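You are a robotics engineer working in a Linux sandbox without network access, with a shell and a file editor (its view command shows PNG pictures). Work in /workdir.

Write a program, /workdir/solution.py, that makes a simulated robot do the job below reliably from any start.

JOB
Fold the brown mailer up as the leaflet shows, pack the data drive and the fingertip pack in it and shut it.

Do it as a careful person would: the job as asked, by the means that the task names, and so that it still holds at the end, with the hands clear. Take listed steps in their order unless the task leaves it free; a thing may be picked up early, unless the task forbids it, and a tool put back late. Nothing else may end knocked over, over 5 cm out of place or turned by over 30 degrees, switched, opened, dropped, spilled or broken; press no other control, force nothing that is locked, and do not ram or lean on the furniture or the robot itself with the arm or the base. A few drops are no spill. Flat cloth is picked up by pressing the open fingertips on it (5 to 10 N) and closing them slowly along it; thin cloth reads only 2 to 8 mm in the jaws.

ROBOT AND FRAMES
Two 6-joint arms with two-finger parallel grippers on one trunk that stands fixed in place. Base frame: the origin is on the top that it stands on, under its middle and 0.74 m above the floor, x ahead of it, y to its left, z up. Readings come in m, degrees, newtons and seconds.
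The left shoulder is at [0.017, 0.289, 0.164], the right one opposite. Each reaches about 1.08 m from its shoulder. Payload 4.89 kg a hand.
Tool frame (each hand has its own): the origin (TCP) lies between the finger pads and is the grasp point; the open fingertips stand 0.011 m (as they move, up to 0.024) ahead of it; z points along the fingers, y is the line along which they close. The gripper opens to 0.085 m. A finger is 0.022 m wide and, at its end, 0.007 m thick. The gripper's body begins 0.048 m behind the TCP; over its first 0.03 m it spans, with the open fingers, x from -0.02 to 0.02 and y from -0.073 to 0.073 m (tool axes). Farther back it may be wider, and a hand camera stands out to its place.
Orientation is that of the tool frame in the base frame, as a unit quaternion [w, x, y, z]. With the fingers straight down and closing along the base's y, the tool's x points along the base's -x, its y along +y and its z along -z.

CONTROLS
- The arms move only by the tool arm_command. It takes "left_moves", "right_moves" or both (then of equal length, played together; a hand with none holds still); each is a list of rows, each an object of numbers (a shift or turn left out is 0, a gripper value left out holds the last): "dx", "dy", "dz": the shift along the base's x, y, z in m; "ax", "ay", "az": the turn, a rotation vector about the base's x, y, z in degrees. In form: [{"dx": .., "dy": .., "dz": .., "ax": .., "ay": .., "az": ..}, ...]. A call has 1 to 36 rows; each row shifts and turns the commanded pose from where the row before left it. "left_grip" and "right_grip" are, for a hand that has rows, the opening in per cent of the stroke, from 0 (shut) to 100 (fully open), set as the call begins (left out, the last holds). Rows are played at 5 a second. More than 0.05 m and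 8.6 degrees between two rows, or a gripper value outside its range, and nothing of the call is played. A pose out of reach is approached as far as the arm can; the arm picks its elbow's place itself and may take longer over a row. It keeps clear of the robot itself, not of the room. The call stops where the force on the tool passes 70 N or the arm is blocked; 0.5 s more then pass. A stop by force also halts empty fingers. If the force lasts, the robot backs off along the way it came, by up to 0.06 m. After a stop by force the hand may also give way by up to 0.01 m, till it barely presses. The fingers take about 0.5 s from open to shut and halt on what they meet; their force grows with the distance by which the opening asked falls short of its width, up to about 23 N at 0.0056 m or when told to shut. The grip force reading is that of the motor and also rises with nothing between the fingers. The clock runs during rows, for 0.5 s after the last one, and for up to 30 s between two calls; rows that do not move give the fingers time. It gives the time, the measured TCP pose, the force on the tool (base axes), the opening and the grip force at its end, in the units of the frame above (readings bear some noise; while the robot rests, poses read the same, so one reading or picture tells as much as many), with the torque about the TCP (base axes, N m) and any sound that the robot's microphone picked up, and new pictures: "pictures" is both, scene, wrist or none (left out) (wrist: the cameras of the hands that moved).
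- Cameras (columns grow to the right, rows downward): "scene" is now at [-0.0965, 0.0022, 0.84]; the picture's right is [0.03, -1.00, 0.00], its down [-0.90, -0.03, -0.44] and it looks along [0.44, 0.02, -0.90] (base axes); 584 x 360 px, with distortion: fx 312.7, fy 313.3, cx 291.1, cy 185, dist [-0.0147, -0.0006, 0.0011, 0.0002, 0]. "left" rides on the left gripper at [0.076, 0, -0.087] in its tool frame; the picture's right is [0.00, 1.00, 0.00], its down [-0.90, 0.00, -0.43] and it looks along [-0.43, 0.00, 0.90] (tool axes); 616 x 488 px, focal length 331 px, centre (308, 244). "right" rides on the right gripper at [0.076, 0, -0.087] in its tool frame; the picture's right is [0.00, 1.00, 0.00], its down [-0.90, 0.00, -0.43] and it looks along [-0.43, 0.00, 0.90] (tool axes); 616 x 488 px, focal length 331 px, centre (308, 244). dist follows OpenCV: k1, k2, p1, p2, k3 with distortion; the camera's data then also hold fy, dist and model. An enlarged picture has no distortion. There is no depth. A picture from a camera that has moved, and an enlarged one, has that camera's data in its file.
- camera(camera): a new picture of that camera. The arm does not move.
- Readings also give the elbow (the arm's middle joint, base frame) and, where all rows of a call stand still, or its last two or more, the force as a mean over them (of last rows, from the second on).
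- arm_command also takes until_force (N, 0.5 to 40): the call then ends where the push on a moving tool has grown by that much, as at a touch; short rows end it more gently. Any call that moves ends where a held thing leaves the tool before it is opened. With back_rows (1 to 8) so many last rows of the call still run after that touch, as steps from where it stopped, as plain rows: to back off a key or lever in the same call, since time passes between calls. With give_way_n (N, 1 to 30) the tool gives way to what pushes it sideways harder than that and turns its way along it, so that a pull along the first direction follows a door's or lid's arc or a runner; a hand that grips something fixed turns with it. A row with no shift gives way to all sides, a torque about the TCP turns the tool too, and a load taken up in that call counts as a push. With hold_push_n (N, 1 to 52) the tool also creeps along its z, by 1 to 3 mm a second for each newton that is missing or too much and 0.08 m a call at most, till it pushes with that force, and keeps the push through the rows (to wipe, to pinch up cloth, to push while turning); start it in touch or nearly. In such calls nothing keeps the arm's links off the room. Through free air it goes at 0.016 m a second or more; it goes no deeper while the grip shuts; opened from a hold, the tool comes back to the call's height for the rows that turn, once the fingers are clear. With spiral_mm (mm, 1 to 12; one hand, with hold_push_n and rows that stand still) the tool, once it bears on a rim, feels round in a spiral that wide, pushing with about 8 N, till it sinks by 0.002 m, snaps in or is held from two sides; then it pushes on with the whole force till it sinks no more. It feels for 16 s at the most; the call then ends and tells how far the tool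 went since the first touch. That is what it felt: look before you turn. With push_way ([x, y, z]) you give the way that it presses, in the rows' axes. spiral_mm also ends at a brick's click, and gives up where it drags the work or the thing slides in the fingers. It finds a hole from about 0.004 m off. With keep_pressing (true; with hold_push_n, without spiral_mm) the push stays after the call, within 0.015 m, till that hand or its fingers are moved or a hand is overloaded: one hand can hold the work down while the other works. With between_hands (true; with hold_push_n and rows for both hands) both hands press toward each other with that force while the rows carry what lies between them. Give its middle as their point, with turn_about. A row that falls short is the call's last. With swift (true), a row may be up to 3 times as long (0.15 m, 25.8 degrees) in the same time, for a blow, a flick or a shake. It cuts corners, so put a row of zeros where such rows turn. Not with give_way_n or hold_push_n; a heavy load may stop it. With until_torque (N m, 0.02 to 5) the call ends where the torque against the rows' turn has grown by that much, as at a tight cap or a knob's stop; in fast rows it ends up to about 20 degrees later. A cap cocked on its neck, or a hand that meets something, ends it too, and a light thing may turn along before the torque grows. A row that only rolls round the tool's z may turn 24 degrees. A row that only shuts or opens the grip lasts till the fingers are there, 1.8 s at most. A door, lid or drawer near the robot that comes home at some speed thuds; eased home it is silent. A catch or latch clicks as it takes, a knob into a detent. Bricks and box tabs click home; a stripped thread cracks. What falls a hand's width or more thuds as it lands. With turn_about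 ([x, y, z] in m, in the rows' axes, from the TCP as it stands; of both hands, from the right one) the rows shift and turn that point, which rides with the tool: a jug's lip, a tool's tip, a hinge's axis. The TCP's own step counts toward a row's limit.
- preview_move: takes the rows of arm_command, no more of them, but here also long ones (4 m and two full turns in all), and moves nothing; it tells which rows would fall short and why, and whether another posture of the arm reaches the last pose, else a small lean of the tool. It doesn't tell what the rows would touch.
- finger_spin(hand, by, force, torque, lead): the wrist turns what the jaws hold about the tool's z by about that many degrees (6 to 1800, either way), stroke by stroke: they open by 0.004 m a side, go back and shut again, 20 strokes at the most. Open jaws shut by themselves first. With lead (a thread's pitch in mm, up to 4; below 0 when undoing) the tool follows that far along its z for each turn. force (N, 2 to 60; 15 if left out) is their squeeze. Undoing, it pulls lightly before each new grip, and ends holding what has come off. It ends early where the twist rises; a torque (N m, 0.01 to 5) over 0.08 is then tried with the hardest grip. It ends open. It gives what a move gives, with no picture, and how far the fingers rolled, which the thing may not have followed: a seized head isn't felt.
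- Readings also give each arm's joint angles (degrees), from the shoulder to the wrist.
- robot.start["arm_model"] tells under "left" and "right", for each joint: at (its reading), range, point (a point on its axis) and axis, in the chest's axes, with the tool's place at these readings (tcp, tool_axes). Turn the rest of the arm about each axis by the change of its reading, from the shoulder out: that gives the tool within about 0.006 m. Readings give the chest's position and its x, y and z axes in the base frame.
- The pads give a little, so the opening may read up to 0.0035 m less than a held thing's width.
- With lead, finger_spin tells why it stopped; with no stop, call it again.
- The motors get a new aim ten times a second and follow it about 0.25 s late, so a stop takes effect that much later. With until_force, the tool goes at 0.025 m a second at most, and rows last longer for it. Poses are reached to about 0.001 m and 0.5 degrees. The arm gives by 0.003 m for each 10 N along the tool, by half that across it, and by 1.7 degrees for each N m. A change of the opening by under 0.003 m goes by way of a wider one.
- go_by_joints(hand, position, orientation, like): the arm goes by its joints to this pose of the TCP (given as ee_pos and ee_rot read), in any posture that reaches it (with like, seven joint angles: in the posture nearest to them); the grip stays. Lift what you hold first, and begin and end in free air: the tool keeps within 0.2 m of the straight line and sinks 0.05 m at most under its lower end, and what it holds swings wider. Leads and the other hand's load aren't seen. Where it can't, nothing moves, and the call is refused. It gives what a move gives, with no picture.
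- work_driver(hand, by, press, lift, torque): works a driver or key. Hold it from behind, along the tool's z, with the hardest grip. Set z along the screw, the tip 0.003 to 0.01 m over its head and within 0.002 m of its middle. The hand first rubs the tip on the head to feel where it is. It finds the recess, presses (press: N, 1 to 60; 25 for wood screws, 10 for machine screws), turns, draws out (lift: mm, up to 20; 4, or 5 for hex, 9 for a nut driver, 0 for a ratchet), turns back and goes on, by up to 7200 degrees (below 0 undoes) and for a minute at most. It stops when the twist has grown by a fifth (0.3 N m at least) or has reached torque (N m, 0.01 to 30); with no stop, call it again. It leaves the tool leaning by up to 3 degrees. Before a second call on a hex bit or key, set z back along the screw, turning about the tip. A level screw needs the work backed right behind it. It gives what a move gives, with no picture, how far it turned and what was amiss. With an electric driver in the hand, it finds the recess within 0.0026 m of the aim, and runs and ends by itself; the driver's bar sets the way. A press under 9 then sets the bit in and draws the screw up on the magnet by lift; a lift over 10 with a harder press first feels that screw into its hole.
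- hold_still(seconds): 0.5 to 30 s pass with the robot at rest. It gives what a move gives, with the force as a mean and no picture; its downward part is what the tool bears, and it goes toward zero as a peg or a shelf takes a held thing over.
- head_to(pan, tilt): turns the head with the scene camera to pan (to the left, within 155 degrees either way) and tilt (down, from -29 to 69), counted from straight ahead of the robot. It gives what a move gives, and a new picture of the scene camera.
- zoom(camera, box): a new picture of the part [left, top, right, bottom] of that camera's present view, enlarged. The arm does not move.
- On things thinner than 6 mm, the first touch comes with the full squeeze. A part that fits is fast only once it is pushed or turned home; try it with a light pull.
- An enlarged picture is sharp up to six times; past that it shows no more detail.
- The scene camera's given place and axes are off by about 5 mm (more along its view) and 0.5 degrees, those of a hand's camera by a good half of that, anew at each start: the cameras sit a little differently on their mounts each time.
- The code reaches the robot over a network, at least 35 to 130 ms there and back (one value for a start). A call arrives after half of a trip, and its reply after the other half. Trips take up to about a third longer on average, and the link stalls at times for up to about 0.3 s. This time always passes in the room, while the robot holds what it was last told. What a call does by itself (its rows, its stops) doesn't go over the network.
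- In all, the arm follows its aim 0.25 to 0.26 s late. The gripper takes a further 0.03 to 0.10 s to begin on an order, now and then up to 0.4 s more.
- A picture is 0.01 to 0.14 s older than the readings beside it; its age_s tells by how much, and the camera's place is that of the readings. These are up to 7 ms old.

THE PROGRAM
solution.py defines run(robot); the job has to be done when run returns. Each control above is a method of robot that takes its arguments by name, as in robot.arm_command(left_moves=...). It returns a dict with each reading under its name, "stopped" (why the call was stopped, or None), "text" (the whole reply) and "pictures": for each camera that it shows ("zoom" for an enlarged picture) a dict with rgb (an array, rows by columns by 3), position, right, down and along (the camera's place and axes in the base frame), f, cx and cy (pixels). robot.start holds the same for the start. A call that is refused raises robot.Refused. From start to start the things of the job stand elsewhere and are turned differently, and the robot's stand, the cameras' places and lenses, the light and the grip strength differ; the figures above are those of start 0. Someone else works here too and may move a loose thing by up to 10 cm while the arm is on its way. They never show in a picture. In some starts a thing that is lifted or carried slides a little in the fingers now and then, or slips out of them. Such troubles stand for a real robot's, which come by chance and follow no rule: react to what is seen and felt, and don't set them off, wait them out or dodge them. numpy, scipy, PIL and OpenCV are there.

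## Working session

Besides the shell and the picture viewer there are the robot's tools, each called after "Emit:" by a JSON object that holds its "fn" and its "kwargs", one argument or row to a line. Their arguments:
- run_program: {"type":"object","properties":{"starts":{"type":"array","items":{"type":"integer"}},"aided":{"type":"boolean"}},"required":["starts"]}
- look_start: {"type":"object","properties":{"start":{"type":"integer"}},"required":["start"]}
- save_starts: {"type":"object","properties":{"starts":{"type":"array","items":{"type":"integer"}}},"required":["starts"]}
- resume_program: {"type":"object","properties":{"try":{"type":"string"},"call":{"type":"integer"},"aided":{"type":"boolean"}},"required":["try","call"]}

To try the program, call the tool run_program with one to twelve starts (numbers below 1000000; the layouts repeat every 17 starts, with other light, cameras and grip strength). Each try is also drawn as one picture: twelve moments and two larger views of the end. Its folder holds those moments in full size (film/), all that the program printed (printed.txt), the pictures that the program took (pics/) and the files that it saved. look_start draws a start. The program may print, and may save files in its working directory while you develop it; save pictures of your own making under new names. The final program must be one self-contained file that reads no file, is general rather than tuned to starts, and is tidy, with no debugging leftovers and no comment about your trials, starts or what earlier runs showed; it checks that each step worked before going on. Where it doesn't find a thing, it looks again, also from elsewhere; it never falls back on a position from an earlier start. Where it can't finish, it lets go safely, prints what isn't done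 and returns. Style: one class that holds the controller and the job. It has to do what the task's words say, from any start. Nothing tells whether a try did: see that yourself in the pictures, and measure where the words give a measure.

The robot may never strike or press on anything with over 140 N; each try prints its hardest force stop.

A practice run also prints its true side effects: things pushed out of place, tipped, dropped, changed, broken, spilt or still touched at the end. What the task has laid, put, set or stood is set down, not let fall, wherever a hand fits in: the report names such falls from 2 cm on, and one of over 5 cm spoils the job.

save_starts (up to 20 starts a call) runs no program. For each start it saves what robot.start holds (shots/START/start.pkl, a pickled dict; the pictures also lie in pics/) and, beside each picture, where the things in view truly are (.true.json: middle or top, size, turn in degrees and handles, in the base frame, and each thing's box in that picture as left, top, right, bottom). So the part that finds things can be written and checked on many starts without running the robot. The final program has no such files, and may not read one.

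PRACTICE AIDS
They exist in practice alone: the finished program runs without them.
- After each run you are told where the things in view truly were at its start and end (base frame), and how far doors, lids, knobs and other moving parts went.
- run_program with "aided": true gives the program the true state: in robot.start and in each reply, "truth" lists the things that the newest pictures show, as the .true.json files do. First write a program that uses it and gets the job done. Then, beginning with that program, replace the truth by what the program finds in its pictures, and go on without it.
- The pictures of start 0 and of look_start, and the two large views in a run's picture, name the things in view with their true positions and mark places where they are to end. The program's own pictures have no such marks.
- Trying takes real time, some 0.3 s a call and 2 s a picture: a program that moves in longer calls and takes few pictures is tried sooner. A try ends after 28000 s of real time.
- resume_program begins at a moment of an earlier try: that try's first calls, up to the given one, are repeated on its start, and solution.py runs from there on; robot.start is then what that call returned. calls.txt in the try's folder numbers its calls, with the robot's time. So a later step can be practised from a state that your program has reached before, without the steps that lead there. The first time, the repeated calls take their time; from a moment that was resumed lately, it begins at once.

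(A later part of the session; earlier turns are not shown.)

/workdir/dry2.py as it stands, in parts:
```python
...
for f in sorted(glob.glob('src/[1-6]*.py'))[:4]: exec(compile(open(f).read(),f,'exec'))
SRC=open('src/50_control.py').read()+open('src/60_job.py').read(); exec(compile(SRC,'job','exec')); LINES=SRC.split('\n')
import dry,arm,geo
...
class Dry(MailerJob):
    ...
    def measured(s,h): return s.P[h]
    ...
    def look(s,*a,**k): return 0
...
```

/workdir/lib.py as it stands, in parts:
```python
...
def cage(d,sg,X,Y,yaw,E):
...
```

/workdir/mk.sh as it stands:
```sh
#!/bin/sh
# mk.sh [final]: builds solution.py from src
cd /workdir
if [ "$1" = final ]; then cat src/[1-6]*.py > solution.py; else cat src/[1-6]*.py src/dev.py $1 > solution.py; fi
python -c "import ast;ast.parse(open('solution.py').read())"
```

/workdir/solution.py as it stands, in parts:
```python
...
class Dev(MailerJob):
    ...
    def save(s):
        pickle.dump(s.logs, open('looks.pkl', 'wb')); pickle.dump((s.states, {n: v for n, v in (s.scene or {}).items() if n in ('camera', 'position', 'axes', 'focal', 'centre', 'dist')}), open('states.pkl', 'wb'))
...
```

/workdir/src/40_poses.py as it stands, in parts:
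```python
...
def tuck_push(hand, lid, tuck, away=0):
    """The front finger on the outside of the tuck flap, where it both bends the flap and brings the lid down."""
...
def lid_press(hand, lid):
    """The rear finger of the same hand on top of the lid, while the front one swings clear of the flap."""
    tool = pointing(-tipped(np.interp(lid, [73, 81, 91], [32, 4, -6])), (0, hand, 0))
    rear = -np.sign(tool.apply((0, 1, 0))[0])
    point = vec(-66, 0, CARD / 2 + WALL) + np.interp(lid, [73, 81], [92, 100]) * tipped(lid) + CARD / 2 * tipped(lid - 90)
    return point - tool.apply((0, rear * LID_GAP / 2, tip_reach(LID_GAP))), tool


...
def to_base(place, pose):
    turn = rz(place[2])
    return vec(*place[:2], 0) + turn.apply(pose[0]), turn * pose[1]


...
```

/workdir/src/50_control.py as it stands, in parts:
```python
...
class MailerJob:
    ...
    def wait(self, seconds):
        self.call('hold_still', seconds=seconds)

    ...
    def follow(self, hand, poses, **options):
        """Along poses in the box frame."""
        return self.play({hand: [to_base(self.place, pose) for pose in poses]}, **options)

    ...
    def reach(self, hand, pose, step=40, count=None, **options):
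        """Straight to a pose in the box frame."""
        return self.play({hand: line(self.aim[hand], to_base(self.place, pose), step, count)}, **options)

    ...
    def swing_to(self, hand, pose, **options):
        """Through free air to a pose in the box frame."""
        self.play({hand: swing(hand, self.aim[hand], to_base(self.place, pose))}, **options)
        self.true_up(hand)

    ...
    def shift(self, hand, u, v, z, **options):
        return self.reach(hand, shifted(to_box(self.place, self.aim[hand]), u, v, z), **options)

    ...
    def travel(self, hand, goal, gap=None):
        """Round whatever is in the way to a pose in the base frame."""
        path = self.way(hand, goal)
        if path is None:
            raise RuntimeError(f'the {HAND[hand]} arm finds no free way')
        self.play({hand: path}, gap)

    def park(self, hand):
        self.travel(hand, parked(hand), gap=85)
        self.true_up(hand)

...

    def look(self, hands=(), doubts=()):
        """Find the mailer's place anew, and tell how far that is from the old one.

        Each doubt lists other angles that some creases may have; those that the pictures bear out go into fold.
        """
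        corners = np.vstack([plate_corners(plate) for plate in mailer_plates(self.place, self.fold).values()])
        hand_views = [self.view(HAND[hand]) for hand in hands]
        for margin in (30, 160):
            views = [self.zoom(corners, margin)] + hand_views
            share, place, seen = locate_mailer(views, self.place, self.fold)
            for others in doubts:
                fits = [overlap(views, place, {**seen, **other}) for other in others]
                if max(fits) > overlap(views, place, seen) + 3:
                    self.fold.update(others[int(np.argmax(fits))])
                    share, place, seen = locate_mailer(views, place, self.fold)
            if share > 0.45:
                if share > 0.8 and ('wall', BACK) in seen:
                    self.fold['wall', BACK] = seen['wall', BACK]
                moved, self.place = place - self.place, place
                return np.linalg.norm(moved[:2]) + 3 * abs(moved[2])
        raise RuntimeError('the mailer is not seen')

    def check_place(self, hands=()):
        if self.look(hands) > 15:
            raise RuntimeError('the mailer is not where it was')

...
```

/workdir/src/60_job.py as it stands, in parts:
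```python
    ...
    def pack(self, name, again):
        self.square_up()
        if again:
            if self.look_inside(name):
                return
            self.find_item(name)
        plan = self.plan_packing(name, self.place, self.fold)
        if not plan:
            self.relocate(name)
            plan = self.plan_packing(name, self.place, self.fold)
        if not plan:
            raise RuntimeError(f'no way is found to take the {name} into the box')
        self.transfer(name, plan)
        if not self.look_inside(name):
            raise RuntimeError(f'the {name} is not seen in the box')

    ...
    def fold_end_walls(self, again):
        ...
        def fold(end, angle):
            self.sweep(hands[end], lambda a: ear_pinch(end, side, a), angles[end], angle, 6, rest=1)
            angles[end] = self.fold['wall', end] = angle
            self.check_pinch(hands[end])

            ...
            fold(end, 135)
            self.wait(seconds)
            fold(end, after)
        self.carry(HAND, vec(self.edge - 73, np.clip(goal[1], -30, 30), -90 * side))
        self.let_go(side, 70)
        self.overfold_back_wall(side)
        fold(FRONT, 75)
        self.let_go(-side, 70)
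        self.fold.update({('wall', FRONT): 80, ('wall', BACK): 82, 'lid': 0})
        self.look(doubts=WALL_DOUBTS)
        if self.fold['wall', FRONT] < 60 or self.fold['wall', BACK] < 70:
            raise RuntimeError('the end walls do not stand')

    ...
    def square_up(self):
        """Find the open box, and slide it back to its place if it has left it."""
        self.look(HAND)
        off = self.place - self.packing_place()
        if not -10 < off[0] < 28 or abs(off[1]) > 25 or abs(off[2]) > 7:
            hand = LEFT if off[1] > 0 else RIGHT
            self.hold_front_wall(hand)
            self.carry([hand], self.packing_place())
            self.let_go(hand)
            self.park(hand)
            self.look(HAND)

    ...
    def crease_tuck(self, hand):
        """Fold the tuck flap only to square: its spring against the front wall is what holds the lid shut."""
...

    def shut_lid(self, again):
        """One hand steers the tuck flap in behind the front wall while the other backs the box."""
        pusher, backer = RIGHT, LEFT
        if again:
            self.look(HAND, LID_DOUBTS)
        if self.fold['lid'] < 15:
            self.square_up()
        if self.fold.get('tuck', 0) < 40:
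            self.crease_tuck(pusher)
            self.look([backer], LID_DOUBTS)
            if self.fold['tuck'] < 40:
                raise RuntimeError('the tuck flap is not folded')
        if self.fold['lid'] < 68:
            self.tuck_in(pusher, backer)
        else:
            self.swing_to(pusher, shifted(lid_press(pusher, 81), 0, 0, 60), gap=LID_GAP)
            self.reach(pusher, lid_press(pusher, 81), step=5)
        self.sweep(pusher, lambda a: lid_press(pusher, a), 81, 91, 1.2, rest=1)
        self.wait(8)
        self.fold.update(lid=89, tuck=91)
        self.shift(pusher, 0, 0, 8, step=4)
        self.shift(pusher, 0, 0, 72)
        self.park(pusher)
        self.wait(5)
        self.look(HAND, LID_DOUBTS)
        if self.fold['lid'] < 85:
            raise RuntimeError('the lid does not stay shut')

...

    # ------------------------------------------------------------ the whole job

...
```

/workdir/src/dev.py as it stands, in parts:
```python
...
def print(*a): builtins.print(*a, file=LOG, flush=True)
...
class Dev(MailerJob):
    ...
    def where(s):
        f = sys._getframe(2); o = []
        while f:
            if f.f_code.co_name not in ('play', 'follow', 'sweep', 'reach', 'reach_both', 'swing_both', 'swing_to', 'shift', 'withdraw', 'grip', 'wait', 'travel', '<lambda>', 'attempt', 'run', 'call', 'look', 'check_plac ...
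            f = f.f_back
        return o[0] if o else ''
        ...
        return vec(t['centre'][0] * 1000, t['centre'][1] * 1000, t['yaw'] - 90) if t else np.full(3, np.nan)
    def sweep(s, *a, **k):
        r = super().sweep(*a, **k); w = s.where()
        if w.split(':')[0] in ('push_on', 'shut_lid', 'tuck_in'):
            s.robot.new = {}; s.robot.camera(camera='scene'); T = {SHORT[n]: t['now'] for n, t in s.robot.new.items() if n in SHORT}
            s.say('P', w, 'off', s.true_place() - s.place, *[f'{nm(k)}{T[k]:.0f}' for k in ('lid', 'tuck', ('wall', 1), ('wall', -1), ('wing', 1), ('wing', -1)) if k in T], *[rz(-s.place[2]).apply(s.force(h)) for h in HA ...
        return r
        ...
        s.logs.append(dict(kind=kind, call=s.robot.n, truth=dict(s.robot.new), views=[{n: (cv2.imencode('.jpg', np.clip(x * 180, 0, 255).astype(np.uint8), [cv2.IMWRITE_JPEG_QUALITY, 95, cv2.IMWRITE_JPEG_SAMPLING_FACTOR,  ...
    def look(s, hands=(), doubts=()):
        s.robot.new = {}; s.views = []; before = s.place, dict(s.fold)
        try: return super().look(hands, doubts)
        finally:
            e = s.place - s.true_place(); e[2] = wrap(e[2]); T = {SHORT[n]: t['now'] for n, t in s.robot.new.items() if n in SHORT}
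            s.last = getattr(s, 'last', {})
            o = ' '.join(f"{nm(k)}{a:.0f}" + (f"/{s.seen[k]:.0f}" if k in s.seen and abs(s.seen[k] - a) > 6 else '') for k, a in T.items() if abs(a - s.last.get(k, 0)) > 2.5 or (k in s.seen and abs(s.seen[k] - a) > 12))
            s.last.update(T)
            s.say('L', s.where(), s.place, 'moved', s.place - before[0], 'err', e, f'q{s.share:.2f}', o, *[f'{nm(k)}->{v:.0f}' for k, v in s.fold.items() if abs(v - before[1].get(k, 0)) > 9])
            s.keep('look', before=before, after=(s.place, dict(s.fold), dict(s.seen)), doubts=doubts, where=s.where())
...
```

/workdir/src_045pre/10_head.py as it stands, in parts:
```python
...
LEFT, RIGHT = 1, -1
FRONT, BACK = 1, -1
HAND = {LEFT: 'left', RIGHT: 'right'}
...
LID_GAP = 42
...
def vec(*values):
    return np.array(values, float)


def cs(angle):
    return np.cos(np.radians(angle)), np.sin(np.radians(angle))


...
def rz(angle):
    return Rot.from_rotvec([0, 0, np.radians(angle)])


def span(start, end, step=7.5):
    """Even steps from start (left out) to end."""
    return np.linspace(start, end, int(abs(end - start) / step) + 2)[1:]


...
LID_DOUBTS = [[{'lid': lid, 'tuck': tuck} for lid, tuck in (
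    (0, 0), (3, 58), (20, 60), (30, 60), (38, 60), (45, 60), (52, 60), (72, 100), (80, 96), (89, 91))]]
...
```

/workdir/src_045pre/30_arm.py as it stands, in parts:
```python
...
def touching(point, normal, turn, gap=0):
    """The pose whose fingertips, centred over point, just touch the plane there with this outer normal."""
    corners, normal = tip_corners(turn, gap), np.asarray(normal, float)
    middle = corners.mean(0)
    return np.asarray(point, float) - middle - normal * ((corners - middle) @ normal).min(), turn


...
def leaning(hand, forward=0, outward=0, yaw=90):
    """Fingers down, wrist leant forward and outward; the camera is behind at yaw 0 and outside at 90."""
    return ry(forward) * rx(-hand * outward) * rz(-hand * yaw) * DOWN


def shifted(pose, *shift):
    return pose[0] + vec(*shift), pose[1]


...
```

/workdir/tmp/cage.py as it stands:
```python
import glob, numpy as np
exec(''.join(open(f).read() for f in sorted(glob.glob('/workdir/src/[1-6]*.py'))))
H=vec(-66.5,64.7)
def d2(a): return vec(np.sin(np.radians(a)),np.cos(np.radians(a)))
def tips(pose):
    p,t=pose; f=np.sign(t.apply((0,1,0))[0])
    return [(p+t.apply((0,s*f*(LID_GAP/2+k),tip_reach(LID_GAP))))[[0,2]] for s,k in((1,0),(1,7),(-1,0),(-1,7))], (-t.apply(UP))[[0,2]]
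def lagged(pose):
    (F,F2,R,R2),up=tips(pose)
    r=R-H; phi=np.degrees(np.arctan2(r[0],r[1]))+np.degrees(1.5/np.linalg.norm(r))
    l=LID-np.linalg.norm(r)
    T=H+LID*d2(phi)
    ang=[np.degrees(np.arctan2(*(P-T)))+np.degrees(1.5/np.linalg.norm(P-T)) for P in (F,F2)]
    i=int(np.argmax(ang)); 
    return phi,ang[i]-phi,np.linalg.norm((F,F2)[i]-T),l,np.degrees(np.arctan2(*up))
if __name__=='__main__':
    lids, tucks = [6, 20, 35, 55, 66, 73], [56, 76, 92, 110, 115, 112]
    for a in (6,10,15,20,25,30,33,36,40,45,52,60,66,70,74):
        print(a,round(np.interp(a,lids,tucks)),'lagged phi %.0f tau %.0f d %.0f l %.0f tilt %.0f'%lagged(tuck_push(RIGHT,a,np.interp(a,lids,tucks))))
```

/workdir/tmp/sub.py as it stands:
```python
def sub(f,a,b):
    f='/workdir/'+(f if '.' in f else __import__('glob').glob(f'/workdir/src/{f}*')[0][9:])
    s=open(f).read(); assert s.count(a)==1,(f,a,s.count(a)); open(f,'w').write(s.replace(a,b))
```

```bash
cd /workdir; cp -r src src_048; python - <<'EOF'
exec(open('tmp/sub.py').read())
s=open('src/60_job.py').read()
a=s.index('    def shut_lid(self, again):'); b=s.index('    # ------------------------------------------------------------ the whole job')
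new='''    def find_lid(self, hands):
        self.look(hands, LID_DOUBTS, loose=('lid', 'tuck'))

    def shut_lid(self, again):
        """One hand steers the tuck flap in behind the front wall while the other backs the box."""
        if again:
            if self.fold['lid'] < 68:
                self.fold.update(lid=self.fold['lid'] / 2, tuck=min(self.fold['tuck'], 62))
            self.find_lid(HAND)
        if self.fold['lid'] < 12:
            self.square_up()
        pusher = LEFT if self.place[1] > 12 else RIGHT
        if self.fold['tuck'] < 40:
            self.crease_tuck(pusher)
            self.find_lid([-pusher])
            if self.fold['tuck'] < 40:
                raise RuntimeError('the tuck flap is not folded')
        if self.fold['lid'] < 68:
            self.tuck_in(pusher, -pusher)
        else:
            self.swing_to(pusher, shifted(lid_press(pusher, 81), 0, 0, 60), gap=LID_GAP)
            self.reach(pusher, lid_press(pusher, 81), step=5)
        self.sweep(pusher, lambda a: lid_press(pusher, a), 81, 91, 1.2, rest=1)
        self.wait(8)
        self.fold.update(lid=89, tuck=91)
        self.shift(pusher, 0, 0, 8, step=4)
        self.shift(pusher, 0, 0, 72)
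        self.park(pusher)
        self.wait(5)
        self.find_lid(HAND)
        if self.fold['lid'] < 84:
            raise RuntimeError('the lid does not stay shut')

    def tuck_in(self, pusher, backer):
        """The front finger first bends the flap down, so that the rear one lies behind the lid and drives it."""
        def bent(lid):
            return np.interp(lid, [33, 55, 66, 73], [108, 110, 115, 112])

        def push_on(low, high):
            stretch = [angles for angles in way if low < angles[0] <= high]
            if stretch:
                self.follow(pusher, [tuck_push(pusher, *angles) for angles in stretch], rest=1)
                self.fold.update(lid=stretch[-1][0] - 4, tuck=stretch[-1][1])

        first = lid, tuck = min(self.fold['lid'] + 1, 60), self.fold['tuck'] - 2
        way = [(lid, angle) for angle in span(tuck, bent(lid), 5)] + [(a, bent(a)) for a in span(lid, 74, 1.5)]
        self.swing_to(pusher, shifted(tuck_push(pusher, *first, 40), 50, 0, 30), gap=LID_GAP)
        self.reach(pusher, tuck_push(pusher, *first, 25))
        self.check_place([backer])
        self.reach(pusher, tuck_push(pusher, *first))
        push_on(-90, 34)
        stop = touching((-68, backer * 25, 45), (-1, 0, 0), leaning(backer, -4, 14), 85)
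        self.travel(backer, to_base(self.place, shifted(stop, -15, backer * 70, 190)), gap=85)
        self.reach(backer, shifted(stop, -12, backer * 15, 80))
        self.reach(backer, shifted(stop, -12, 0, 0))
        self.reach(backer, stop, step=4)
        pressed = max(53, lid)
        push_on(34, pressed)
        lag = {hand: rz(-self.place[2]).apply(self.measured(hand)[0] - self.aim[hand][0])[0] for hand in HAND}
        self.place = self.place + vec(*cs(self.place[2]), 0) * (lag[backer] - lag[pusher] - 1.5)
        push_on(pressed, 75)
        self.sweep(pusher, lambda a: lid_press(pusher, a), 73.5, 81, 0.7, rest=1)
        self.fold.update(lid=80, tuck=96)
        self.reach(backer, shifted(stop, -12, 0, 0))
        self.reach(backer, shifted(stop, -12, backer * 40, 190))
        self.park(backer)

'''
open('src/60_job.py','w').write(s[:a]+new+s[b:])
sub('60',"abs(off[1]) > 25 or abs(off[2]) > 7:","abs(off[1]) > 12 or abs(off[2]) > 5:")
sub('60',"self.fold.update({('wall', FRONT): 80, ('wall', BACK): 82, 'lid': 0})","self.fold.update({('wall', FRONT): 80, ('wall', BACK): 82, 'lid': 0})")
sub('50','''    def look(self, hands=(), doubts=()):
        """Find the mailer's place anew, and tell how far that is from the old one.

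        Each doubt lists other angles that some creases may have; those that the pictures bear out go into fold.
        """''','''    def look(self, hands=(), doubts=(), loose=(('wall', BACK),)):
        """Find the mailer's place anew, and tell how far that is from the old one.

        Each doubt lists other angles that some creases may have; those that the pictures bear out go into fold.
        So do the angles that are measured for the loose creases.
        """''')
sub('50','''                if share > 0.8 and ('wall', BACK) in seen:
                    self.fold['wall', BACK] = seen['wall', BACK]
''','''                if share > 0.8:
                    self.fold.update({crease: seen[crease] for crease in loose if crease in seen})
''')
sub('60','''        if again:
            if self.fold['lid'] < 68:''','''        self.fold.setdefault('tuck', 0)
        if again:
            if self.fold['lid'] < 68:''')
sub('src/dev.py',"def look(s, hands=(), doubts=()):","def look(s, hands=(), doubts=(), **k):")
sub('src/dev.py',"try: return super().look(hands, doubts)","try: return super().look(hands, doubts, **k)")
sub('src/dev.py',"""    def sweep(s, *a, **k):
        r = super().sweep(*a, **k); w = s.where()""","""    def follow(s, *a, **k):
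        r = super().follow(*a, **k); w = s.where()""")
sub('src/dev.py',"'look', 'check_place',","'look', 'find_lid', 'check_place',")
EOF
cat src/x_roll.py; python - <<'EOF'
exec(open('/workdir/tmp/cage.py').read().split("if __name__")[0])
for a,t in [(4,56),(4,70),(4,85),(4,95),(4,100),(4,108),(10,108),(20,108),(33,108),(45,109),(53,110),(60,112)]:
    print(a,t,'lagged phi %.0f tau %.0f d %.0f l %.0f tilt %.0f'%lagged(tuck_push(RIGHT,a,t)))
EOF
sed -n 1,200p dry2.py | head -120
```

```text
class XRoll(Dev):
    N = 4; FAIL = 1
    def steps(s): return super().steps()[:s.N]
    def true_up(s, h):
        d = s.measured(h)[0] - s.aim[h][0]
        s.say('D', s.where(), HAND[h][0], np.round(d, 1).tolist()); super().true_up(h)
    def squeeze_side(s, side):
        if side != s.first_side and s.FAIL:
            s.FAIL -= 1
            for gap in (38, 28, 22): s.reach(side, side_squeeze(side, gap), count=3, gap=gap, rest=1)
            return
        super().squeeze_side(side)
    def play(s, paths, *a, **k):
        r = super().play(paths, *a, **k); w = s.where()
        if w.split(':')[0] in ('roll_side', 'seat_tabs', 'squeeze_side'):
            h = list(paths)[0]; F = lambda h: rz(-s.place[2]).apply(s.force(h)) * vec(1, list(paths)[0], 1)
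            lag = rz(-s.place[2]).apply(s.measured(h)[0] - s.aim[h][0]) * vec(1, h, 1)
            o = f"g{s.opening(h):.1f}/{s.gap[h]:.0f} G{s.reply[HAND[h] + '_grip_force']:.0f} F{F(h)} H{F(-h)} d{lag}"
            if s.gap[h] or s.opening(h) > 1 or np.linalg.norm(F(h)) > 5: s.say('R', w[:4] + w[-3:], o)
        return r
def run(robot):
    job = XRoll(robot)
    try: job.run()
    finally: job.save()
4 56 lagged phi -4 tau 73 d 50 l -19 tilt -0
4 70 lagged phi -2 tau 81 d 48 l -11 tilt -0
4 85 lagged phi -1 tau 91 d 47 l -2 tilt -0
4 95 lagged phi -2 tau 98 d 41 l 3 tilt -0
4 100 lagged phi -2 tau 102 d 41 l 6 tilt -0
4 108 lagged phi -2 tau 107 d 42 l 10 tilt -0
10 108 lagged phi 4 tau 108 d 42 l 11 tilt 4
20 108 lagged phi 14 tau 108 d 42 l 12 tilt 13
33 108 lagged phi 27 tau 108 d 42 l 12 tilt 26
45 109 lagged phi 39 tau 109 d 42 l 19 tilt 29
53 110 lagged phi 48 tau 109 d 41 l 24 tilt 31
60 112 lagged phi 56 tau 111 d 39 l 29 tilt 32
"""kinematic dry run of src/*: python dry2.py LAYOUT... (env SIDE, V=1)"""
import glob,sys,os,pickle,time,traceback,json
for f in sorted(glob.glob('src/[1-6]*.py'))[:4]: exec(compile(open(f).read(),f,'exec'))
SRC=open('src/50_control.py').read()+open('src/60_job.py').read(); exec(compile(SRC,'job','exec')); LINES=SRC.split('\n')
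import dry,arm,geo
np.set_printoptions(precision=0,suppress=True,linewidth=200)
L=[((298,-397,86),(193,295,-58)),((294,-283,77),(216,434,-118)),((295,-452,24),(318,262,113)),((236,-417,20),(130,278,111)),((60,-160,110),(237,571,-157)),((226,-377,58),(207,379,145)),((245,-449,-172),(162,283,-114)),((82,-269,-84),(288,357,-80)),((203,-366,-79),(166,289,148)),((257,-428,-24),(127,248,-178)),((251,-317,-144),(199,273,-169)),((241,-348,160),(40,245,109)),((153,-307,-16),(187,296,29)),((196,-360,-24),(233,412,-20)),((272,-331,65),(284,338,-145)),((227,-351,53),(200,316,-92)),((276,-390,60),(190,277,-52))]
EE=[438,438,438,338,438,388,388,388,388,438,388,338,438,388,388,438,388]
class Robot:
    class Refused(Exception): pass
class Dry(MailerJob):
    def __init__(s,i,items=None,place=None):
        s.i=i; r=Robot(); r.start=pickle.load(open(f'shots/{i}/start.pkl','rb')); s.held=None; s.bad={}; s.wall={}; s.rows=0; s.calls=0
        t=[t for t in json.load(open(f'shots/{i}/pics/000_scene.true.json'))['things'] if t['name']=='brown mailer'][0]
        s.P={h:MailerJob.measured(type('x',(),{'reply':r.start}),h) for h in HAND}; s.gap={1:85,-1:85}
        super().__init__(r); s.place=vec(t['centre'][0]*1000,t['centre'][1]*1000,t['yaw']-90) if place is None else place; s.edge=EE[i]; arm.EDGE[0]=EE[i]/1000
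        s.items={n:vec(*p) for n,p in zip(ITEMS,items or L[i])}; s.notes=[]
    def measured(s,h): return s.P[h]
    def opening(s,h): return s.gap[h] or s.held or 2.6
    def force(s,h): return vec(0,0,0)
    def call(s,c,**k):
        s.reply=dict(text='',stopped=None); s.calls+=1; s.clicks+=1
        if c=='hold_still': s.rows+=5*k['seconds']
        if c!='arm_command': return
        st=[f for f in traceback.extract_stack() if f.filename=='job' and f.name not in('play','follow','sweep','reach','reach_both','swing_both','swing_to','shift','withdraw','grip','let_go','travel','<lambda>','attempt','run')]
        where='/'.join(f'{f.name}:{f.lineno}' for f in st[-2:]); n=max(len(v) for a,v in k.items() if 'moves' in a); s.rows+=n+3
        for i in range(n):
            for h in HAND:
                if HAND[h]+'_moves' in k:
                    w=k[HAND[h]+'_moves'][i]; d=vec(w['dx'],w['dy'],w['dz'])*1000; a=vec(w['ax'],w['ay'],w['az']); assert np.linalg.norm(d)<50 and np.linalg.norm(a)<8.6
                    s.P[h]=(s.P[h][0]+d,Rot.from_rotvec(np.radians(a))*s.P[h][1])
            for h in HAND:
                sp=np.vstack(arm_model(h,s.P[h],0)[1][:2]); m=(sp[:,0]-sp[:,3]).min()-(s.edge-740); w0=where.split(':')[0]; s.wall[w0]=min(s.wall.get(w0,999),round(m))
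            if os.environ.get('FAST') or (i%2 and i<n-1): continue
            pr=dry.problems({HAND[h]:(s.P[h][0]/1000,s.P[h][1]) for h in HAND})
            if not any(x in where for x in ('carry','overfold_back_wall','fold:','push_on','crease_tuck')):
              pl={n:p for n,p in mailer_plates(s.place,s.fold).items() if plate_corners(p)[:,2].max()>10}
              for h in HAND:
                up,lo,bo,fi=arm_model(h,s.P[h],s.gap[h])[1]; sp=np.vstack([lo,bo])
                for nm,p in pl.items():
                    x=(plate_distance(p,sp[:,:3])-sp[:,3]).min()
                    if x<0: pr.append(f'{HAND[h]} hits {nm}'.replace("'",''))
            for h in HAND:
                if 'transfer' in where or 'close_on' in where or 'lower' in where: break
                sp=s.spheres(h)[21:]
                for nm,p in s.items.items():
                    if nm not in s.packed and (plate_distance(item_plates(nm,p)[nm],sp[:,:3])-sp[:,3]).min()<3: pr.append(f'{HAND[h]} hits {nm}')
            if pr: s.bad.setdefault(where,set()).update(pr)
    def packing_place(s):
        p=super().packing_place()
        if os.environ.get('PX'): p[0]=s.edge-float(os.environ['PX'])
        return p
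    def view(s,c): pass
    def zoom(s,*a): pass
    def look(s,*a,**k): return 0
    def spot_item(s,*a): return True
    def look_inside(s,n):
        global inside_box
        inside_box=lambda v,p,n: to_box(p,(vec(*s.items[n][:2],0),DOWN))[0][:2]
        return super().look_inside(n)
    def survey(s):
        for v in ((380,150,22,0),(440,300,0,90)): s.swing_both({h:overview(h,*v) for h in HAND},gap=85)
        s.swing_both({h:parked(h) for h in HAND})
    def plan_turn(s):
        r=super().plan_turn(); s.notes.append(f'side {r[0]} y {r[1][-1][1]:.0f} n{len(r[1])}{"" if abs(r[1][1][2]-s.place[2])>1e-6 else " slide"} way {[n[0] for n in r[2]]}'); return r
    def transfer(s,name,plan):
        s.notes.append(f"{name[0]}:{HAND[plan['hand']][0].upper()}{plan['grasp']}t{plan['flip']}"+('' if abs(plan['aside'][0][1])==320 else f"aside{plan['aside'][0]}")+f"->{plan['goal']}"); s.held=50
        super().transfer(name,plan); s.held=None
    def attempt(s,t,step,n): return super().attempt(t,step,1)
if __name__=='__main__':
  for i in sys.argv[1:]:
    t0=time.time(); j=Dry(int(i)); p=j.place.copy()
    import io,contextlib
    with contextlib.redirect_stdout(io.StringIO()) as o: j.run()
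    print(i,EE[int(i)],p,'; '.join(j.notes),f'{j.calls} calls {j.rows/5:.0f}s cpu {time.time()-t0:.0f}',o.getvalue().replace('The mailer is folded, packed and shut.','')[:150].strip())
    print('   wall',sorted([(m,w) for w,m in j.wall.items() if m<90]))
    for w,b in j.bad.items(): print('    ',w,sorted(b))
```

```bash
cd /workdir; python - <<'EOF'
exec(open('tmp/sub.py').read())
sub('60',"np.interp(lid, [33, 55, 66, 73], [108, 110, 115, 112])","np.interp(lid, [55, 66, 73], [110, 115, 112])")
EOF
cat > src/x_lid.py <<'EOF'

class XLid(Dev):
    SW = 12; fails = None
    def follow(s, hand, poses, **k):
        w = s.where()
        if w.startswith('push_on') and s.fails:
            stretch = sys._getframe(1).f_locals['stretch']
            if stretch[-1][0] >= s.fails[0]:
                n = max(sum(a[0] <= s.fails[0] + 1.5 for a in stretch), 1); s.fails.pop(0)
                super().follow(hand, poses[:n], **k); s.fold.update(lid=stretch[n - 1][0] - 4, tuck=stretch[n - 1][1])
                raise RuntimeError('injected')
        return super().follow(hand, poses, **k)
    def where(s):
        f = sys._getframe(2); o = []
        while f:
            if f.f_code.co_name not in ('play', 'follow', 'sweep', 'reach', 'reach_both', 'swing_both', 'swing_to', 'shift', 'withdraw', 'grip', 'wait', 'travel', '<lambda>', 'attempt', 'run', 'call', 'look', 'find_lid', 'check_place', '<module>', '<listcomp>'): o.append(f'{f.f_code.co_name}:{f.f_lineno}')
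            f = f.f_back
        return o[0] if o else ''
    def shut_lid(s, again):
        if s.fails is None: s.fails = [65, 73] if s.edge > 410 else [32, 51, 65, 73]
        if again and abs(s.edge - 388) > 20: s.SW = -100
        super().shut_lid(again)
    def steps(s):
        st = super().steps(); return st[:-1] + [(st[-1][0], st[-1][1], 8)]
def run(robot):
    job = XLid(robot)
    try: job.run()
    finally: job.save()
EOF
./mk.sh src/x_lid.py; sed -i 's/self.place\[1\] > 12 else/self.place[1] > self.SW else/' solution.py; grep -n "self.SW" solution.py; FAST=1 python dry2.py 15 3 5 2>&1 | cut -c1-250; python dry2.py 3 15 2>&1 | cut -c1-250
```

```text
1572:        pusher = LEFT if self.place[1] > self.SW else RIGHT
15 438 [281.   9.  28.] side -1 y 30 n41 way []; d:R(25, 180, 0, 0)t0->[339. -35.   0.]; f:L(35, 180, -8, 0)t0->[339.  35.   0.] 236 calls 591s cpu 9 
   wall [(33, 'shut_lid'), (52, 'tuck_in'), (66, 'transfer'), (76, 'pack'), (83, 'fold_wing')]
3 338 [184. -84. -10.] side 1 y -90 n48 way []; d:R(25, 180, 0, 0)t0->[239. -35.   0.]; f:L(25, 0, 0, 0)t180->[239.  35.   0.] 235 calls 586s cpu 11 
   wall [(78, 'shut_lid')]
5 388 [227.  51.  18.] side -1 y 90 n47 way []; d:R(30, 180, 0, 0)t0->[289. -35.   0.]; f:L(30, 180, 0, 0)t180->[289.  35.   0.] 236 calls 598s cpu 11 
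   wall [(53, 'shut_lid'), (73, 'tuck_in')]
3 338 [184. -84. -10.] side 1 y -90 n48 way []; d:R(25, 180, 0, 0)t0->[239. -35.   0.]; f:L(25, 0, 0, 0)t180->[239.  35.   0.] 235 calls 586s cpu 25 
   wall [(78, 'shut_lid')]
     fold_wing:765 ['left hits tuck', 'right hits tuck']
15 438 [281.   9.  28.] side -1 y 30 n41 way []; d:R(25, 180, 0, 0)t0->[339. -35.   0.]; f:L(35, 180, -8, 0)t0->[339.  35.   0.] 236 calls 591s cpu 24 
   wall [(33, 'shut_lid'), (52, 'tuck_in'), (66, 'transfer'), (76, 'pack'), (83, 'fold_wing')]
     fold_wing:765 ['left hits tuck', 'right hits tuck']
```

Emit:
{"fn": "run_program", "kwargs": {
  "starts": [134,51,132,125,122,113],
  "aided": true
}}

```text
start 134: the program ran to its end; ended at 1047 s after 479 calls; force stops 0; side effects: none; picture: runs/049_start134/film.png
truly, at the start (base frame, m): brown mailer middle [0.281, 0.009, 0.002], turned 118.0 degrees; data drive middle [0.227, -0.351, 0.008], turned 53.0 degrees; brown mailer inside top [0.277, 0.007, 0.003], turned 118.0 degrees; fingertip pack middle [0.2, 0.316, 0.01], turned -92.0 degrees; brown mailer left inner wall middle [0.378, -0.176, 0.002], turned to 0.0 degrees (shut 90.0, open 0.0); brown mailer left wall top middle [0.362, -0.146, 0.002], turned to 0.0 degrees (shut 90.0, open 0.0); brown mailer left front ear middle [0.429, -0.065, 0.002], turned to -0.0 degrees (shut 90.0, open 0.0); brown mailer left outer wall middle [0.346, -0.115, 0.002], turned to 0.0 degrees (shut 90.0, open 0.0)
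truly, at the end (base frame, m): brown mailer middle [0.402, -0.001, 0.002], turned 94.0 degrees; brown mailer left wall top middle [0.409, -0.106, 0.064], turned to 92.0 degrees (shut 90.0, open 0.0); brown mailer right wall top middle [0.395, 0.104, 0.064], turned to 93.0 degrees (shut 90.0, open 0.0); brown mailer left outer wall middle [0.409, -0.109, 0.033], turned to 89.6 degrees (shut 90.0, open 0.0); brown mailer right outer wall middle [0.395, 0.108, 0.033], turned to 89.6 degrees (shut 90.0, open 0.0); brown mailer left lid wing middle [0.41, -0.096, 0.04], turned to 93.7 degrees (shut 90.0, open 0.0); brown mailer left inner wall middle [0.409, -0.102, 0.033], turned to 87.4 degrees (shut 90.0, open 0.0); brown mailer right lid wing middle [0.397, 0.096, 0.04], turned to 91.8 degrees (shut 90.0, open 0.0); brown mailer right inner wall middle [0.396, 0.101, 0.033], turned to 86.3 degrees (shut 90.0, open 0.0); brown mailer lid middle [0.402, -0.001, 0.064], turned to 89.2 degrees (shut 90.0, open 0.0); brown mailer tuck flap middle [0.466, 0.004, 0.035], turned to 90.3 degrees (shut 90.0, open 0.0); brown mailer front wall middle [0.47, 0.004, 0.033], turned to 88.1 degrees (shut 90.0, open 0.0); brown mailer back wall middle [0.337, -0.005, 0.033], turned to 91.2 degrees (shut 90.0, open 0.0)
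truly, parts that move: brown mailer left inner wall turns from 90 (shut) to 0 (open) degrees: 0 at the start, 0 to 109 on the way, 87.4 at the end; brown mailer left wall top turns from 90 (shut) to 0 (open) degrees: 0 at the start, -0.1 to 98.8 on the way, 92 at the end; brown mailer left front ear turns from 90 (shut) to 0 (open) degrees: -0 at the start, -5.7 to 149.3 on the way, 89.6 at the end; brown mailer left outer wall turns from 90 (shut) to 0 (open) degrees: 0 at the start, -2.6 to 90.4 on the way, 89.6 at the end; brown mailer right front ear turns from 90 (shut) to 0 (open) degrees: -0 at the start, -0 to 152.2 on the way, 89.6 at the end; brown mailer front wall turns from 90 (shut) to 0 (open) degrees: 0 at the start, -1.2 to 134.2 on the way, 88.1 at the end; brown mailer left back ear turns from 90 (shut) to 0 (open) degrees: 0 at the start, -31.7 to 145.7 on the way, 89.6 at the end; brown mailer right outer wall turns from 90 (shut) to 0 (open) degrees: 0 at the start, -0.5 to 90.4 on the way, 89.6 at the end

start 51: the program ran to its end; ended at 965 s after 434 calls; force stops 1, the hardest at 80 N; side effects: none; picture: runs/049_start51/film.png
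truly, at the start (base frame, m): brown mailer middle [0.309, -0.043, 0.002], turned 115.0 degrees; data drive middle [0.298, -0.397, 0.008], turned 86.0 degrees; brown mailer inside top [0.305, -0.045, 0.003], turned 115.0 degrees; fingertip pack middle [0.193, 0.295, 0.01], turned -58.0 degrees; brown mailer left inner wall middle [0.398, -0.232, 0.002], turned to 0.0 degrees (shut 90.0, open 0.0); brown mailer left front ear middle [0.454, -0.124, 0.002], turned to -0.0 degrees (shut 90.0, open 0.0); brown mailer left wall top middle [0.383, -0.201, 0.002], turned to 0.0 degrees (shut 90.0, open 0.0); brown mailer right front ear middle [0.338, 0.12, 0.002], turned to -0.0 degrees (shut 90.0, open 0.0); brown mailer front wall middle [0.397, -0.001, 0.002], turned to 0.0 degrees (shut 90.0, open 0.0); brown mailer left outer wall middle [0.368, -0.17, 0.002], turned to 0.0 degrees (shut 90.0, open 0.0)
truly, at the end (base frame, m): brown mailer middle [0.378, 0.001, 0.002], turned 90.0 degrees; brown mailer right wall top middle [0.378, 0.107, 0.064], turned to 92.0 degrees (shut 90.0, open 0.0); brown mailer left wall top middle [0.377, -0.104, 0.065], turned to 83.1 degrees (shut 90.0, open 0.0); brown mailer right outer wall middle [0.378, 0.11, 0.033], turned to 89.6 degrees (shut 90.0, open 0.0); brown mailer left outer wall middle [0.377, -0.107, 0.033], turned to 89.6 degrees (shut 90.0, open 0.0); brown mailer right lid wing middle [0.379, 0.098, 0.039], turned to 89.7 degrees (shut 90.0, open 0.0); brown mailer left lid wing middle [0.378, -0.095, 0.039], turned to 91.7 degrees (shut 90.0, open 0.0); brown mailer left inner wall middle [0.377, -0.1, 0.034], turned to 96.2 degrees (shut 90.0, open 0.0); brown mailer right inner wall middle [0.378, 0.103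, 0.033], turned to 87.3 degrees (shut 90.0, open 0.0); brown mailer lid middle [0.377, 0.001, 0.063], turned to 90.2 degrees (shut 90.0, open 0.0); brown mailer tuck flap middle [0.442, 0.001, 0.033], turned to 89.4 degrees (shut 90.0, open 0.0); brown mailer front wall middle [0.445, 0.001, 0.033], turned to 88.3 degrees (shut 90.0, open 0.0); brown mailer back wall middle [0.312, 0.001, 0.033], turned to 91.2 degrees (shut 90.0, open 0.0)
truly, parts that move: brown mailer left inner wall turns from 90 (shut) to 0 (open) degrees: 0 at the start, 0 to 109.3 on the way, 96.2 at the end; brown mailer left front ear turns from 90 (shut) to 0 (open) degrees: -0 at the start, -3.3 to 153 on the way, 89.6 at the end; brown mailer left wall top turns from 90 (shut) to 0 (open) degrees: 0 at the start, 0 to 99.2 on the way, 83.1 at the end; brown mailer right front ear turns from 90 (shut) to 0 (open) degrees: -0 at the start, -0 to 147.9 on the way, 89.6 at the end; brown mailer front wall turns from 90 (shut) to 0 (open) degrees: 0 at the start, -0.2 to 134.1 on the way, 88.3 at the end; brown mailer left outer wall turns from 90 (shut) to 0 (open) degrees: 0 at the start, -3 to 90.4 on the way, 89.6 at the end; brown mailer left back ear turns from 90 (shut) to 0 (open) degrees: 0 at the start, -31.6 to 144.9 on the way, 89.6 at the end; brown mailer right outer wall turns from 90 (shut) to 0 (open) degrees: 0 at the start, -0.5 to 91.3 on the way, 89.6 at the end

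start 132: the program ran to its end; ended at 850 s after 398 calls; force stops 0; side effects: none; picture: runs/049_start132/film.png
truly, at the start (base frame, m): brown mailer middle [0.251, -0.004, 0.002], turned 70.0 degrees; data drive middle [0.196, -0.36, 0.008], turned -24.0 degrees; brown mailer inside top [0.247, -0.003, 0.003], turned 70.0 degrees; fingertip pack middle [0.233, 0.412, 0.01], turned -20.0 degrees; brown mailer right inner wall middle [0.322, 0.192, 0.002], turned to 0.0 degrees (shut 90.0, open 0.0); brown mailer right front ear middle [0.387, 0.09, 0.002], turned to -0.0 degrees (shut 90.0, open 0.0); brown mailer right wall top middle [0.31, 0.16, 0.002], turned to 0.0 degrees (shut 90.0, open 0.0); brown mailer right outer wall middle [0.298, 0.127, 0.002], turned to 0.0 degrees (shut 90.0, open 0.0); brown mailer front wall middle [0.343, -0.038, 0.002], turned to 0.0 degrees (shut 90.0, open 0.0); brown mailer left front ear middle [0.296, -0.164, 0.002], turned to -0.0 degrees (shut 90.0, open 0.0); brown mailer right back ear middle [0.205, 0.155, 0.002], turned to 0.0 degrees (shut 90.0, open 0.0)
truly, at the end (base frame, m): brown mailer middle [0.342, -0.004, 0.002], turned 87.0 degrees; brown mailer left wall top middle [0.336, -0.109, 0.064], turned to 92.0 degrees (shut 90.0, open 0.0); brown mailer right wall top middle [0.347, 0.101, 0.065], turned to 87.0 degrees (shut 90.0, open 0.0); brown mailer left outer wall middle [0.336, -0.112, 0.033], turned to 89.6 degrees (shut 90.0, open 0.0); brown mailer right outer wall middle [0.347, 0.104, 0.033], turned to 89.6 degrees (shut 90.0, open 0.0); brown mailer left lid wing middle [0.338, -0.1, 0.041], turned to 91.7 degrees (shut 90.0, open 0.0); brown mailer right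 lid wing middle [0.348, 0.092, 0.041], turned to 93.0 degrees (shut 90.0, open 0.0); brown mailer left inner wall middle [0.336, -0.105, 0.033], turned to 87.3 degrees (shut 90.0, open 0.0); brown mailer right inner wall middle [0.347, 0.097, 0.034], turned to 92.4 degrees (shut 90.0, open 0.0); brown mailer lid middle [0.341, -0.004, 0.065], turned to 88.8 degrees (shut 90.0, open 0.0); brown mailer tuck flap middle [0.406, -0.007, 0.036], turned to 90.8 degrees (shut 90.0, open 0.0); brown mailer front wall middle [0.409, -0.007, 0.033], turned to 88.2 degrees (shut 90.0, open 0.0); brown mailer back wall middle [0.276, 0.0, 0.033], turned to 91.2 degrees (shut 90.0, open 0.0)
truly, parts that move: brown mailer right inner wall turns from 90 (shut) to 0 (open) degrees: 0 at the start, 0 to 108.8 on the way, 92.4 at the end; brown mailer right front ear turns from 90 (shut) to 0 (open) degrees: -0 at the start, -3.5 to 151.8 on the way, 89.6 at the end; brown mailer right wall top turns from 90 (shut) to 0 (open) degrees: 0 at the start, -0.1 to 99.1 on the way, 87 at the end; brown mailer right outer wall turns from 90 (shut) to 0 (open) degrees: 0 at the start, -2.4 to 90.4 on the way, 89.6 at the end; brown mailer front wall turns from 90 (shut) to 0 (open) degrees: 0 at the start, 0 to 133.7 on the way, 88.2 at the end; brown mailer left front ear turns from 90 (shut) to 0 (open) degrees: -0 at the start, -0 to 148.3 on the way, 89.6 at the end; brown mailer right back ear turns from 90 (shut) to 0 (open) degrees: 0 at the start, -34.8 to 149.1 on the way, 89.6 at the end; brown mailer left outer wall turns from 90 (shut) to 0 (open) degrees: 0 at the start, -1 to 90.4 on the way, 89.6 at the end

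start 125: the program ran to its end; ended at 818 s after 387 calls; force stops 0; side effects: none; picture: runs/049_start125/film.png
truly, at the start (base frame, m): brown mailer middle [0.261, -0.047, 0.002], turned 70.0 degrees; brown mailer inside top [0.258, -0.045, 0.003], turned 70.0 degrees; fingertip pack middle [0.162, 0.283, 0.01], turned -114.0 degrees; brown mailer right front ear middle [0.399, 0.046, 0.002], turned to -0.0 degrees (shut 90.0, open 0.0); brown mailer front wall middle [0.353, -0.081, 0.002], turned to 0.0 degrees (shut 90.0, open 0.0); brown mailer right wall top middle [0.322, 0.117, 0.002], turned to 0.0 degrees (shut 90.0, open 0.0); brown mailer right inner wall middle [0.334, 0.149, 0.002], turned to 0.0 degrees (shut 90.0, open 0.0); brown mailer right outer wall middle [0.31, 0.085, 0.002], turned to 0.0 degrees (shut 90.0, open 0.0)
truly, at the end (base frame, m): brown mailer middle [0.286, 0.009, 0.002], turned 84.0 degrees; brown mailer right wall top middle [0.297, 0.114, 0.065], turned to 86.8 degrees (shut 90.0, open 0.0); brown mailer right outer wall middle [0.297, 0.117, 0.033], turned to 89.6 degrees (shut 90.0, open 0.0); brown mailer right inner wall middle [0.296, 0.11, 0.034], turned to 92.5 degrees (shut 90.0, open 0.0); brown mailer left wall top middle [0.276, -0.095, 0.065], turned to 86.2 degrees (shut 90.0, open 0.0); brown mailer right lid wing middle [0.296, 0.104, 0.039], turned to 93.2 degrees (shut 90.0, open 0.0); brown mailer left outer wall middle [0.276, -0.099, 0.033], turned to 89.6 degrees (shut 90.0, open 0.0); brown mailer left lid wing middle [0.278, -0.086, 0.039], turned to 92.6 degrees (shut 90.0, open 0.0); brown mailer left inner wall middle [0.277, -0.092, 0.034], turned to 93.1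 degrees (shut 90.0, open 0.0); brown mailer lid middle [0.286, 0.009, 0.062], turned to 90.6 degrees (shut 90.0, open 0.0); brown mailer front wall middle [0.353, 0.003, 0.033], turned to 88.4 degrees (shut 90.0, open 0.0); brown mailer tuck flap middle [0.35, 0.003, 0.032], turned to 89.0 degrees (shut 90.0, open 0.0); brown mailer back wall middle [0.221, 0.016, 0.033], turned to 91.2 degrees (shut 90.0, open 0.0)
truly, parts that move: brown mailer right front ear turns from 90 (shut) to 0 (open) degrees: -0 at the start, -5.9 to 150.7 on the way, 89.6 at the end; brown mailer front wall turns from 90 (shut) to 0 (open) degrees: 0 at the start, 0 to 134.5 on the way, 88.4 at the end; brown mailer right wall top turns from 90 (shut) to 0 (open) degrees: 0 at the start, 0 to 99.1 on the way, 86.8 at the end; brown mailer right inner wall turns from 90 (shut) to 0 (open) degrees: 0 at the start, 0 to 108.5 on the way, 92.5 at the end; brown mailer right outer wall turns from 90 (shut) to 0 (open) degrees: 0 at the start, -2.3 to 90.4 on the way, 89.6 at the end; brown mailer left front ear turns from 90 (shut) to 0 (open) degrees: -0 at the start, -0.2 to 153.2 on the way, 89.6 at the end; brown mailer right back ear turns from 90 (shut) to 0 (open) degrees: 0 at the start, -28.7 to 147.5 on the way, 89.6 at the end; brown mailer left outer wall turns from 90 (shut) to 0 (open) degrees: 0 at the start, -0.8 to 90.4 on the way, 89.6 at the end

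start 122: the program ran to its end; ended at 835 s after 401 calls; force stops 0; side effects: none; picture: runs/049_start122/film.png
truly, at the start (base frame, m): brown mailer middle [0.184, -0.084, 0.002], turned 80.0 degrees; data drive middle [0.236, -0.417, 0.008], turned 20.0 degrees; brown mailer inside top [0.18, -0.083, 0.003], turned 80.0 degrees; fingertip pack middle [0.13, 0.278, 0.01], turned 111.0 degrees; brown mailer right front ear middle [0.303, 0.032, 0.002], turned to -0.0 degrees (shut 90.0, open 0.0); brown mailer front wall middle [0.281, -0.101, 0.002], turned to 0.0 degrees (shut 90.0, open 0.0)
truly, at the end (base frame, m): brown mailer middle [0.284, 0.001, 0.002], turned 99.0 degrees; brown mailer left wall top middle [0.3, -0.103, 0.064], turned to 93.4 degrees (shut 90.0, open 0.0); brown mailer right wall top middle [0.268, 0.105, 0.065], turned to 89.8 degrees (shut 90.0, open 0.0); brown mailer left outer wall middle [0.3, -0.107, 0.033], turned to 89.6 degrees (shut 90.0, open 0.0); brown mailer left lid wing middle [0.299, -0.094, 0.039], turned to 92.1 degrees (shut 90.0, open 0.0); brown mailer left inner wall middle [0.299, -0.1, 0.033], turned to 86.0 degrees (shut 90.0, open 0.0); brown mailer right outer wall middle [0.267, 0.108, 0.033], turned to 89.6 degrees (shut 90.0, open 0.0); brown mailer right lid wing middle [0.269, 0.096, 0.039], turned to 92.1 degrees (shut 90.0, open 0.0); brown mailer right inner wall middle [0.268, 0.101, 0.034], turned to 89.6 degrees (shut 90.0, open 0.0); brown mailer front wall middle [0.351, 0.011, 0.033], turned to 87.5 degrees (shut 90.0, open 0.0); brown mailer tuck flap middle [0.347, 0.01, 0.032], turned to 88.7 degrees (shut 90.0, open 0.0); brown mailer lid middle [0.283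, 0.001, 0.062], turned to 90.8 degrees (shut 90.0, open 0.0); brown mailer back wall middle [0.219, -0.01, 0.033], turned to 91.2 degrees (shut 90.0, open 0.0)
truly, parts that move: brown mailer right front ear turns from 90 (shut) to 0 (open) degrees: -0 at the start, -5.1 to 153.6 on the way, 89.6 at the end; brown mailer front wall turns from 90 (shut) to 0 (open) degrees: 0 at the start, 0 to 134.9 on the way, 87.5 at the end; brown mailer left front ear turns from 90 (shut) to 0 (open) degrees: -0 at the start, -0.8 to 151.9 on the way, 89.6 at the end; brown mailer right inner wall turns from 90 (shut) to 0 (open) degrees: 0 at the start, 0 to 109.9 on the way, 89.6 at the end; brown mailer right wall top turns from 90 (shut) to 0 (open) degrees: 0 at the start, 0 to 99.3 on the way, 89.8 at the end; brown mailer right outer wall turns from 90 (shut) to 0 (open) degrees: 0 at the start, -2.7 to 90.4 on the way, 89.6 at the end; brown mailer left outer wall turns from 90 (shut) to 0 (open) degrees: 0 at the start, 0 to 90.4 on the way, 89.6 at the end; brown mailer left wall top turns from 90 (shut) to 0 (open) degrees: 0 at the start, 0 to 99.2 on the way, 93.4 at the end

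start 113: the program ran to its end; ended at 857 s after 415 calls; force stops 0; side effects: none; picture: runs/049_start113/film.png
truly, at the start (base frame, m): brown mailer middle [0.17, -0.001, 0.002], turned 79.0 degrees; data drive middle [0.241, -0.348, 0.008], turned 160.0 degrees; brown mailer inside top [0.166, 0.0, 0.003], turned 79.0 degrees; fingertip pack middle [0.04, 0.245, 0.01], turned 109.0 degrees
truly, at the end (base frame, m): brown mailer middle [0.275, 0.002, 0.002], turned 101.0 degrees; brown mailer left wall top middle [0.294, -0.101, 0.064], turned to 93.1 degrees (shut 90.0, open 0.0); brown mailer left outer wall middle [0.295, -0.105, 0.033], turned to 89.6 degrees (shut 90.0, open 0.0); brown mailer right wall top middle [0.256, 0.106, 0.065], turned to 88.9 degrees (shut 90.0, open 0.0); brown mailer left lid wing middle [0.294, -0.091, 0.04], turned to 94.1 degrees (shut 90.0, open 0.0); brown mailer left inner wall middle [0.294, -0.098, 0.033], turned to 86.3 degrees (shut 90.0, open 0.0); brown mailer right outer wall middle [0.255, 0.109, 0.033], turned to 89.6 degrees (shut 90.0, open 0.0); brown mailer right lid wing middle [0.259, 0.097, 0.04], turned to 92.6 degrees (shut 90.0, open 0.0); brown mailer right inner wall middle [0.256, 0.102, 0.034], turned to 90.5 degrees (shut 90.0, open 0.0); brown mailer front wall middle [0.342, 0.015, 0.033], turned to 87.4 degrees (shut 90.0, open 0.0); brown mailer tuck flap middle [0.338, 0.014, 0.035], turned to 90.0 degrees (shut 90.0, open 0.0); brown mailer lid middle [0.275, 0.002, 0.064], turned to 89.5 degrees (shut 90.0, open 0.0); brown mailer back wall middle [0.21, -0.01, 0.033], turned to 91.2 degrees (shut 90.0, open 0.0)
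truly, parts that move: brown mailer right front ear turns from 90 (shut) to 0 (open) degrees: -0 at the start, -1.3 to 150.6 on the way, 89.6 at the end; brown mailer left front ear turns from 90 (shut) to 0 (open) degrees: -0 at the start, -3.3 to 150.4 on the way, 89.6 at the end; brown mailer front wall turns from 90 (shut) to 0 (open) degrees: 0 at the start, 0 to 135.4 on the way, 87.4 at the end; brown mailer right wall top turns from 90 (shut) to 0 (open) degrees: 0 at the start, 0 to 99.2 on the way, 88.9 at the end; brown mailer right inner wall turns from 90 (shut) to 0 (open) degrees: 0 at the start, 0 to 109.7 on the way, 90.5 at the end; brown mailer right outer wall turns from 90 (shut) to 0 (open) degrees: 0 at the start, -0.4 to 90.4 on the way, 89.6 at the end; brown mailer left outer wall turns from 90 (shut) to 0 (open) degrees: 0 at the start, -2.3 to 90.4 on the way, 89.6 at the end; brown mailer left wall top turns from 90 (shut) to 0 (open) degrees: 0 at the start, -0.1 to 98.8 on the way, 93.1 at the end
```

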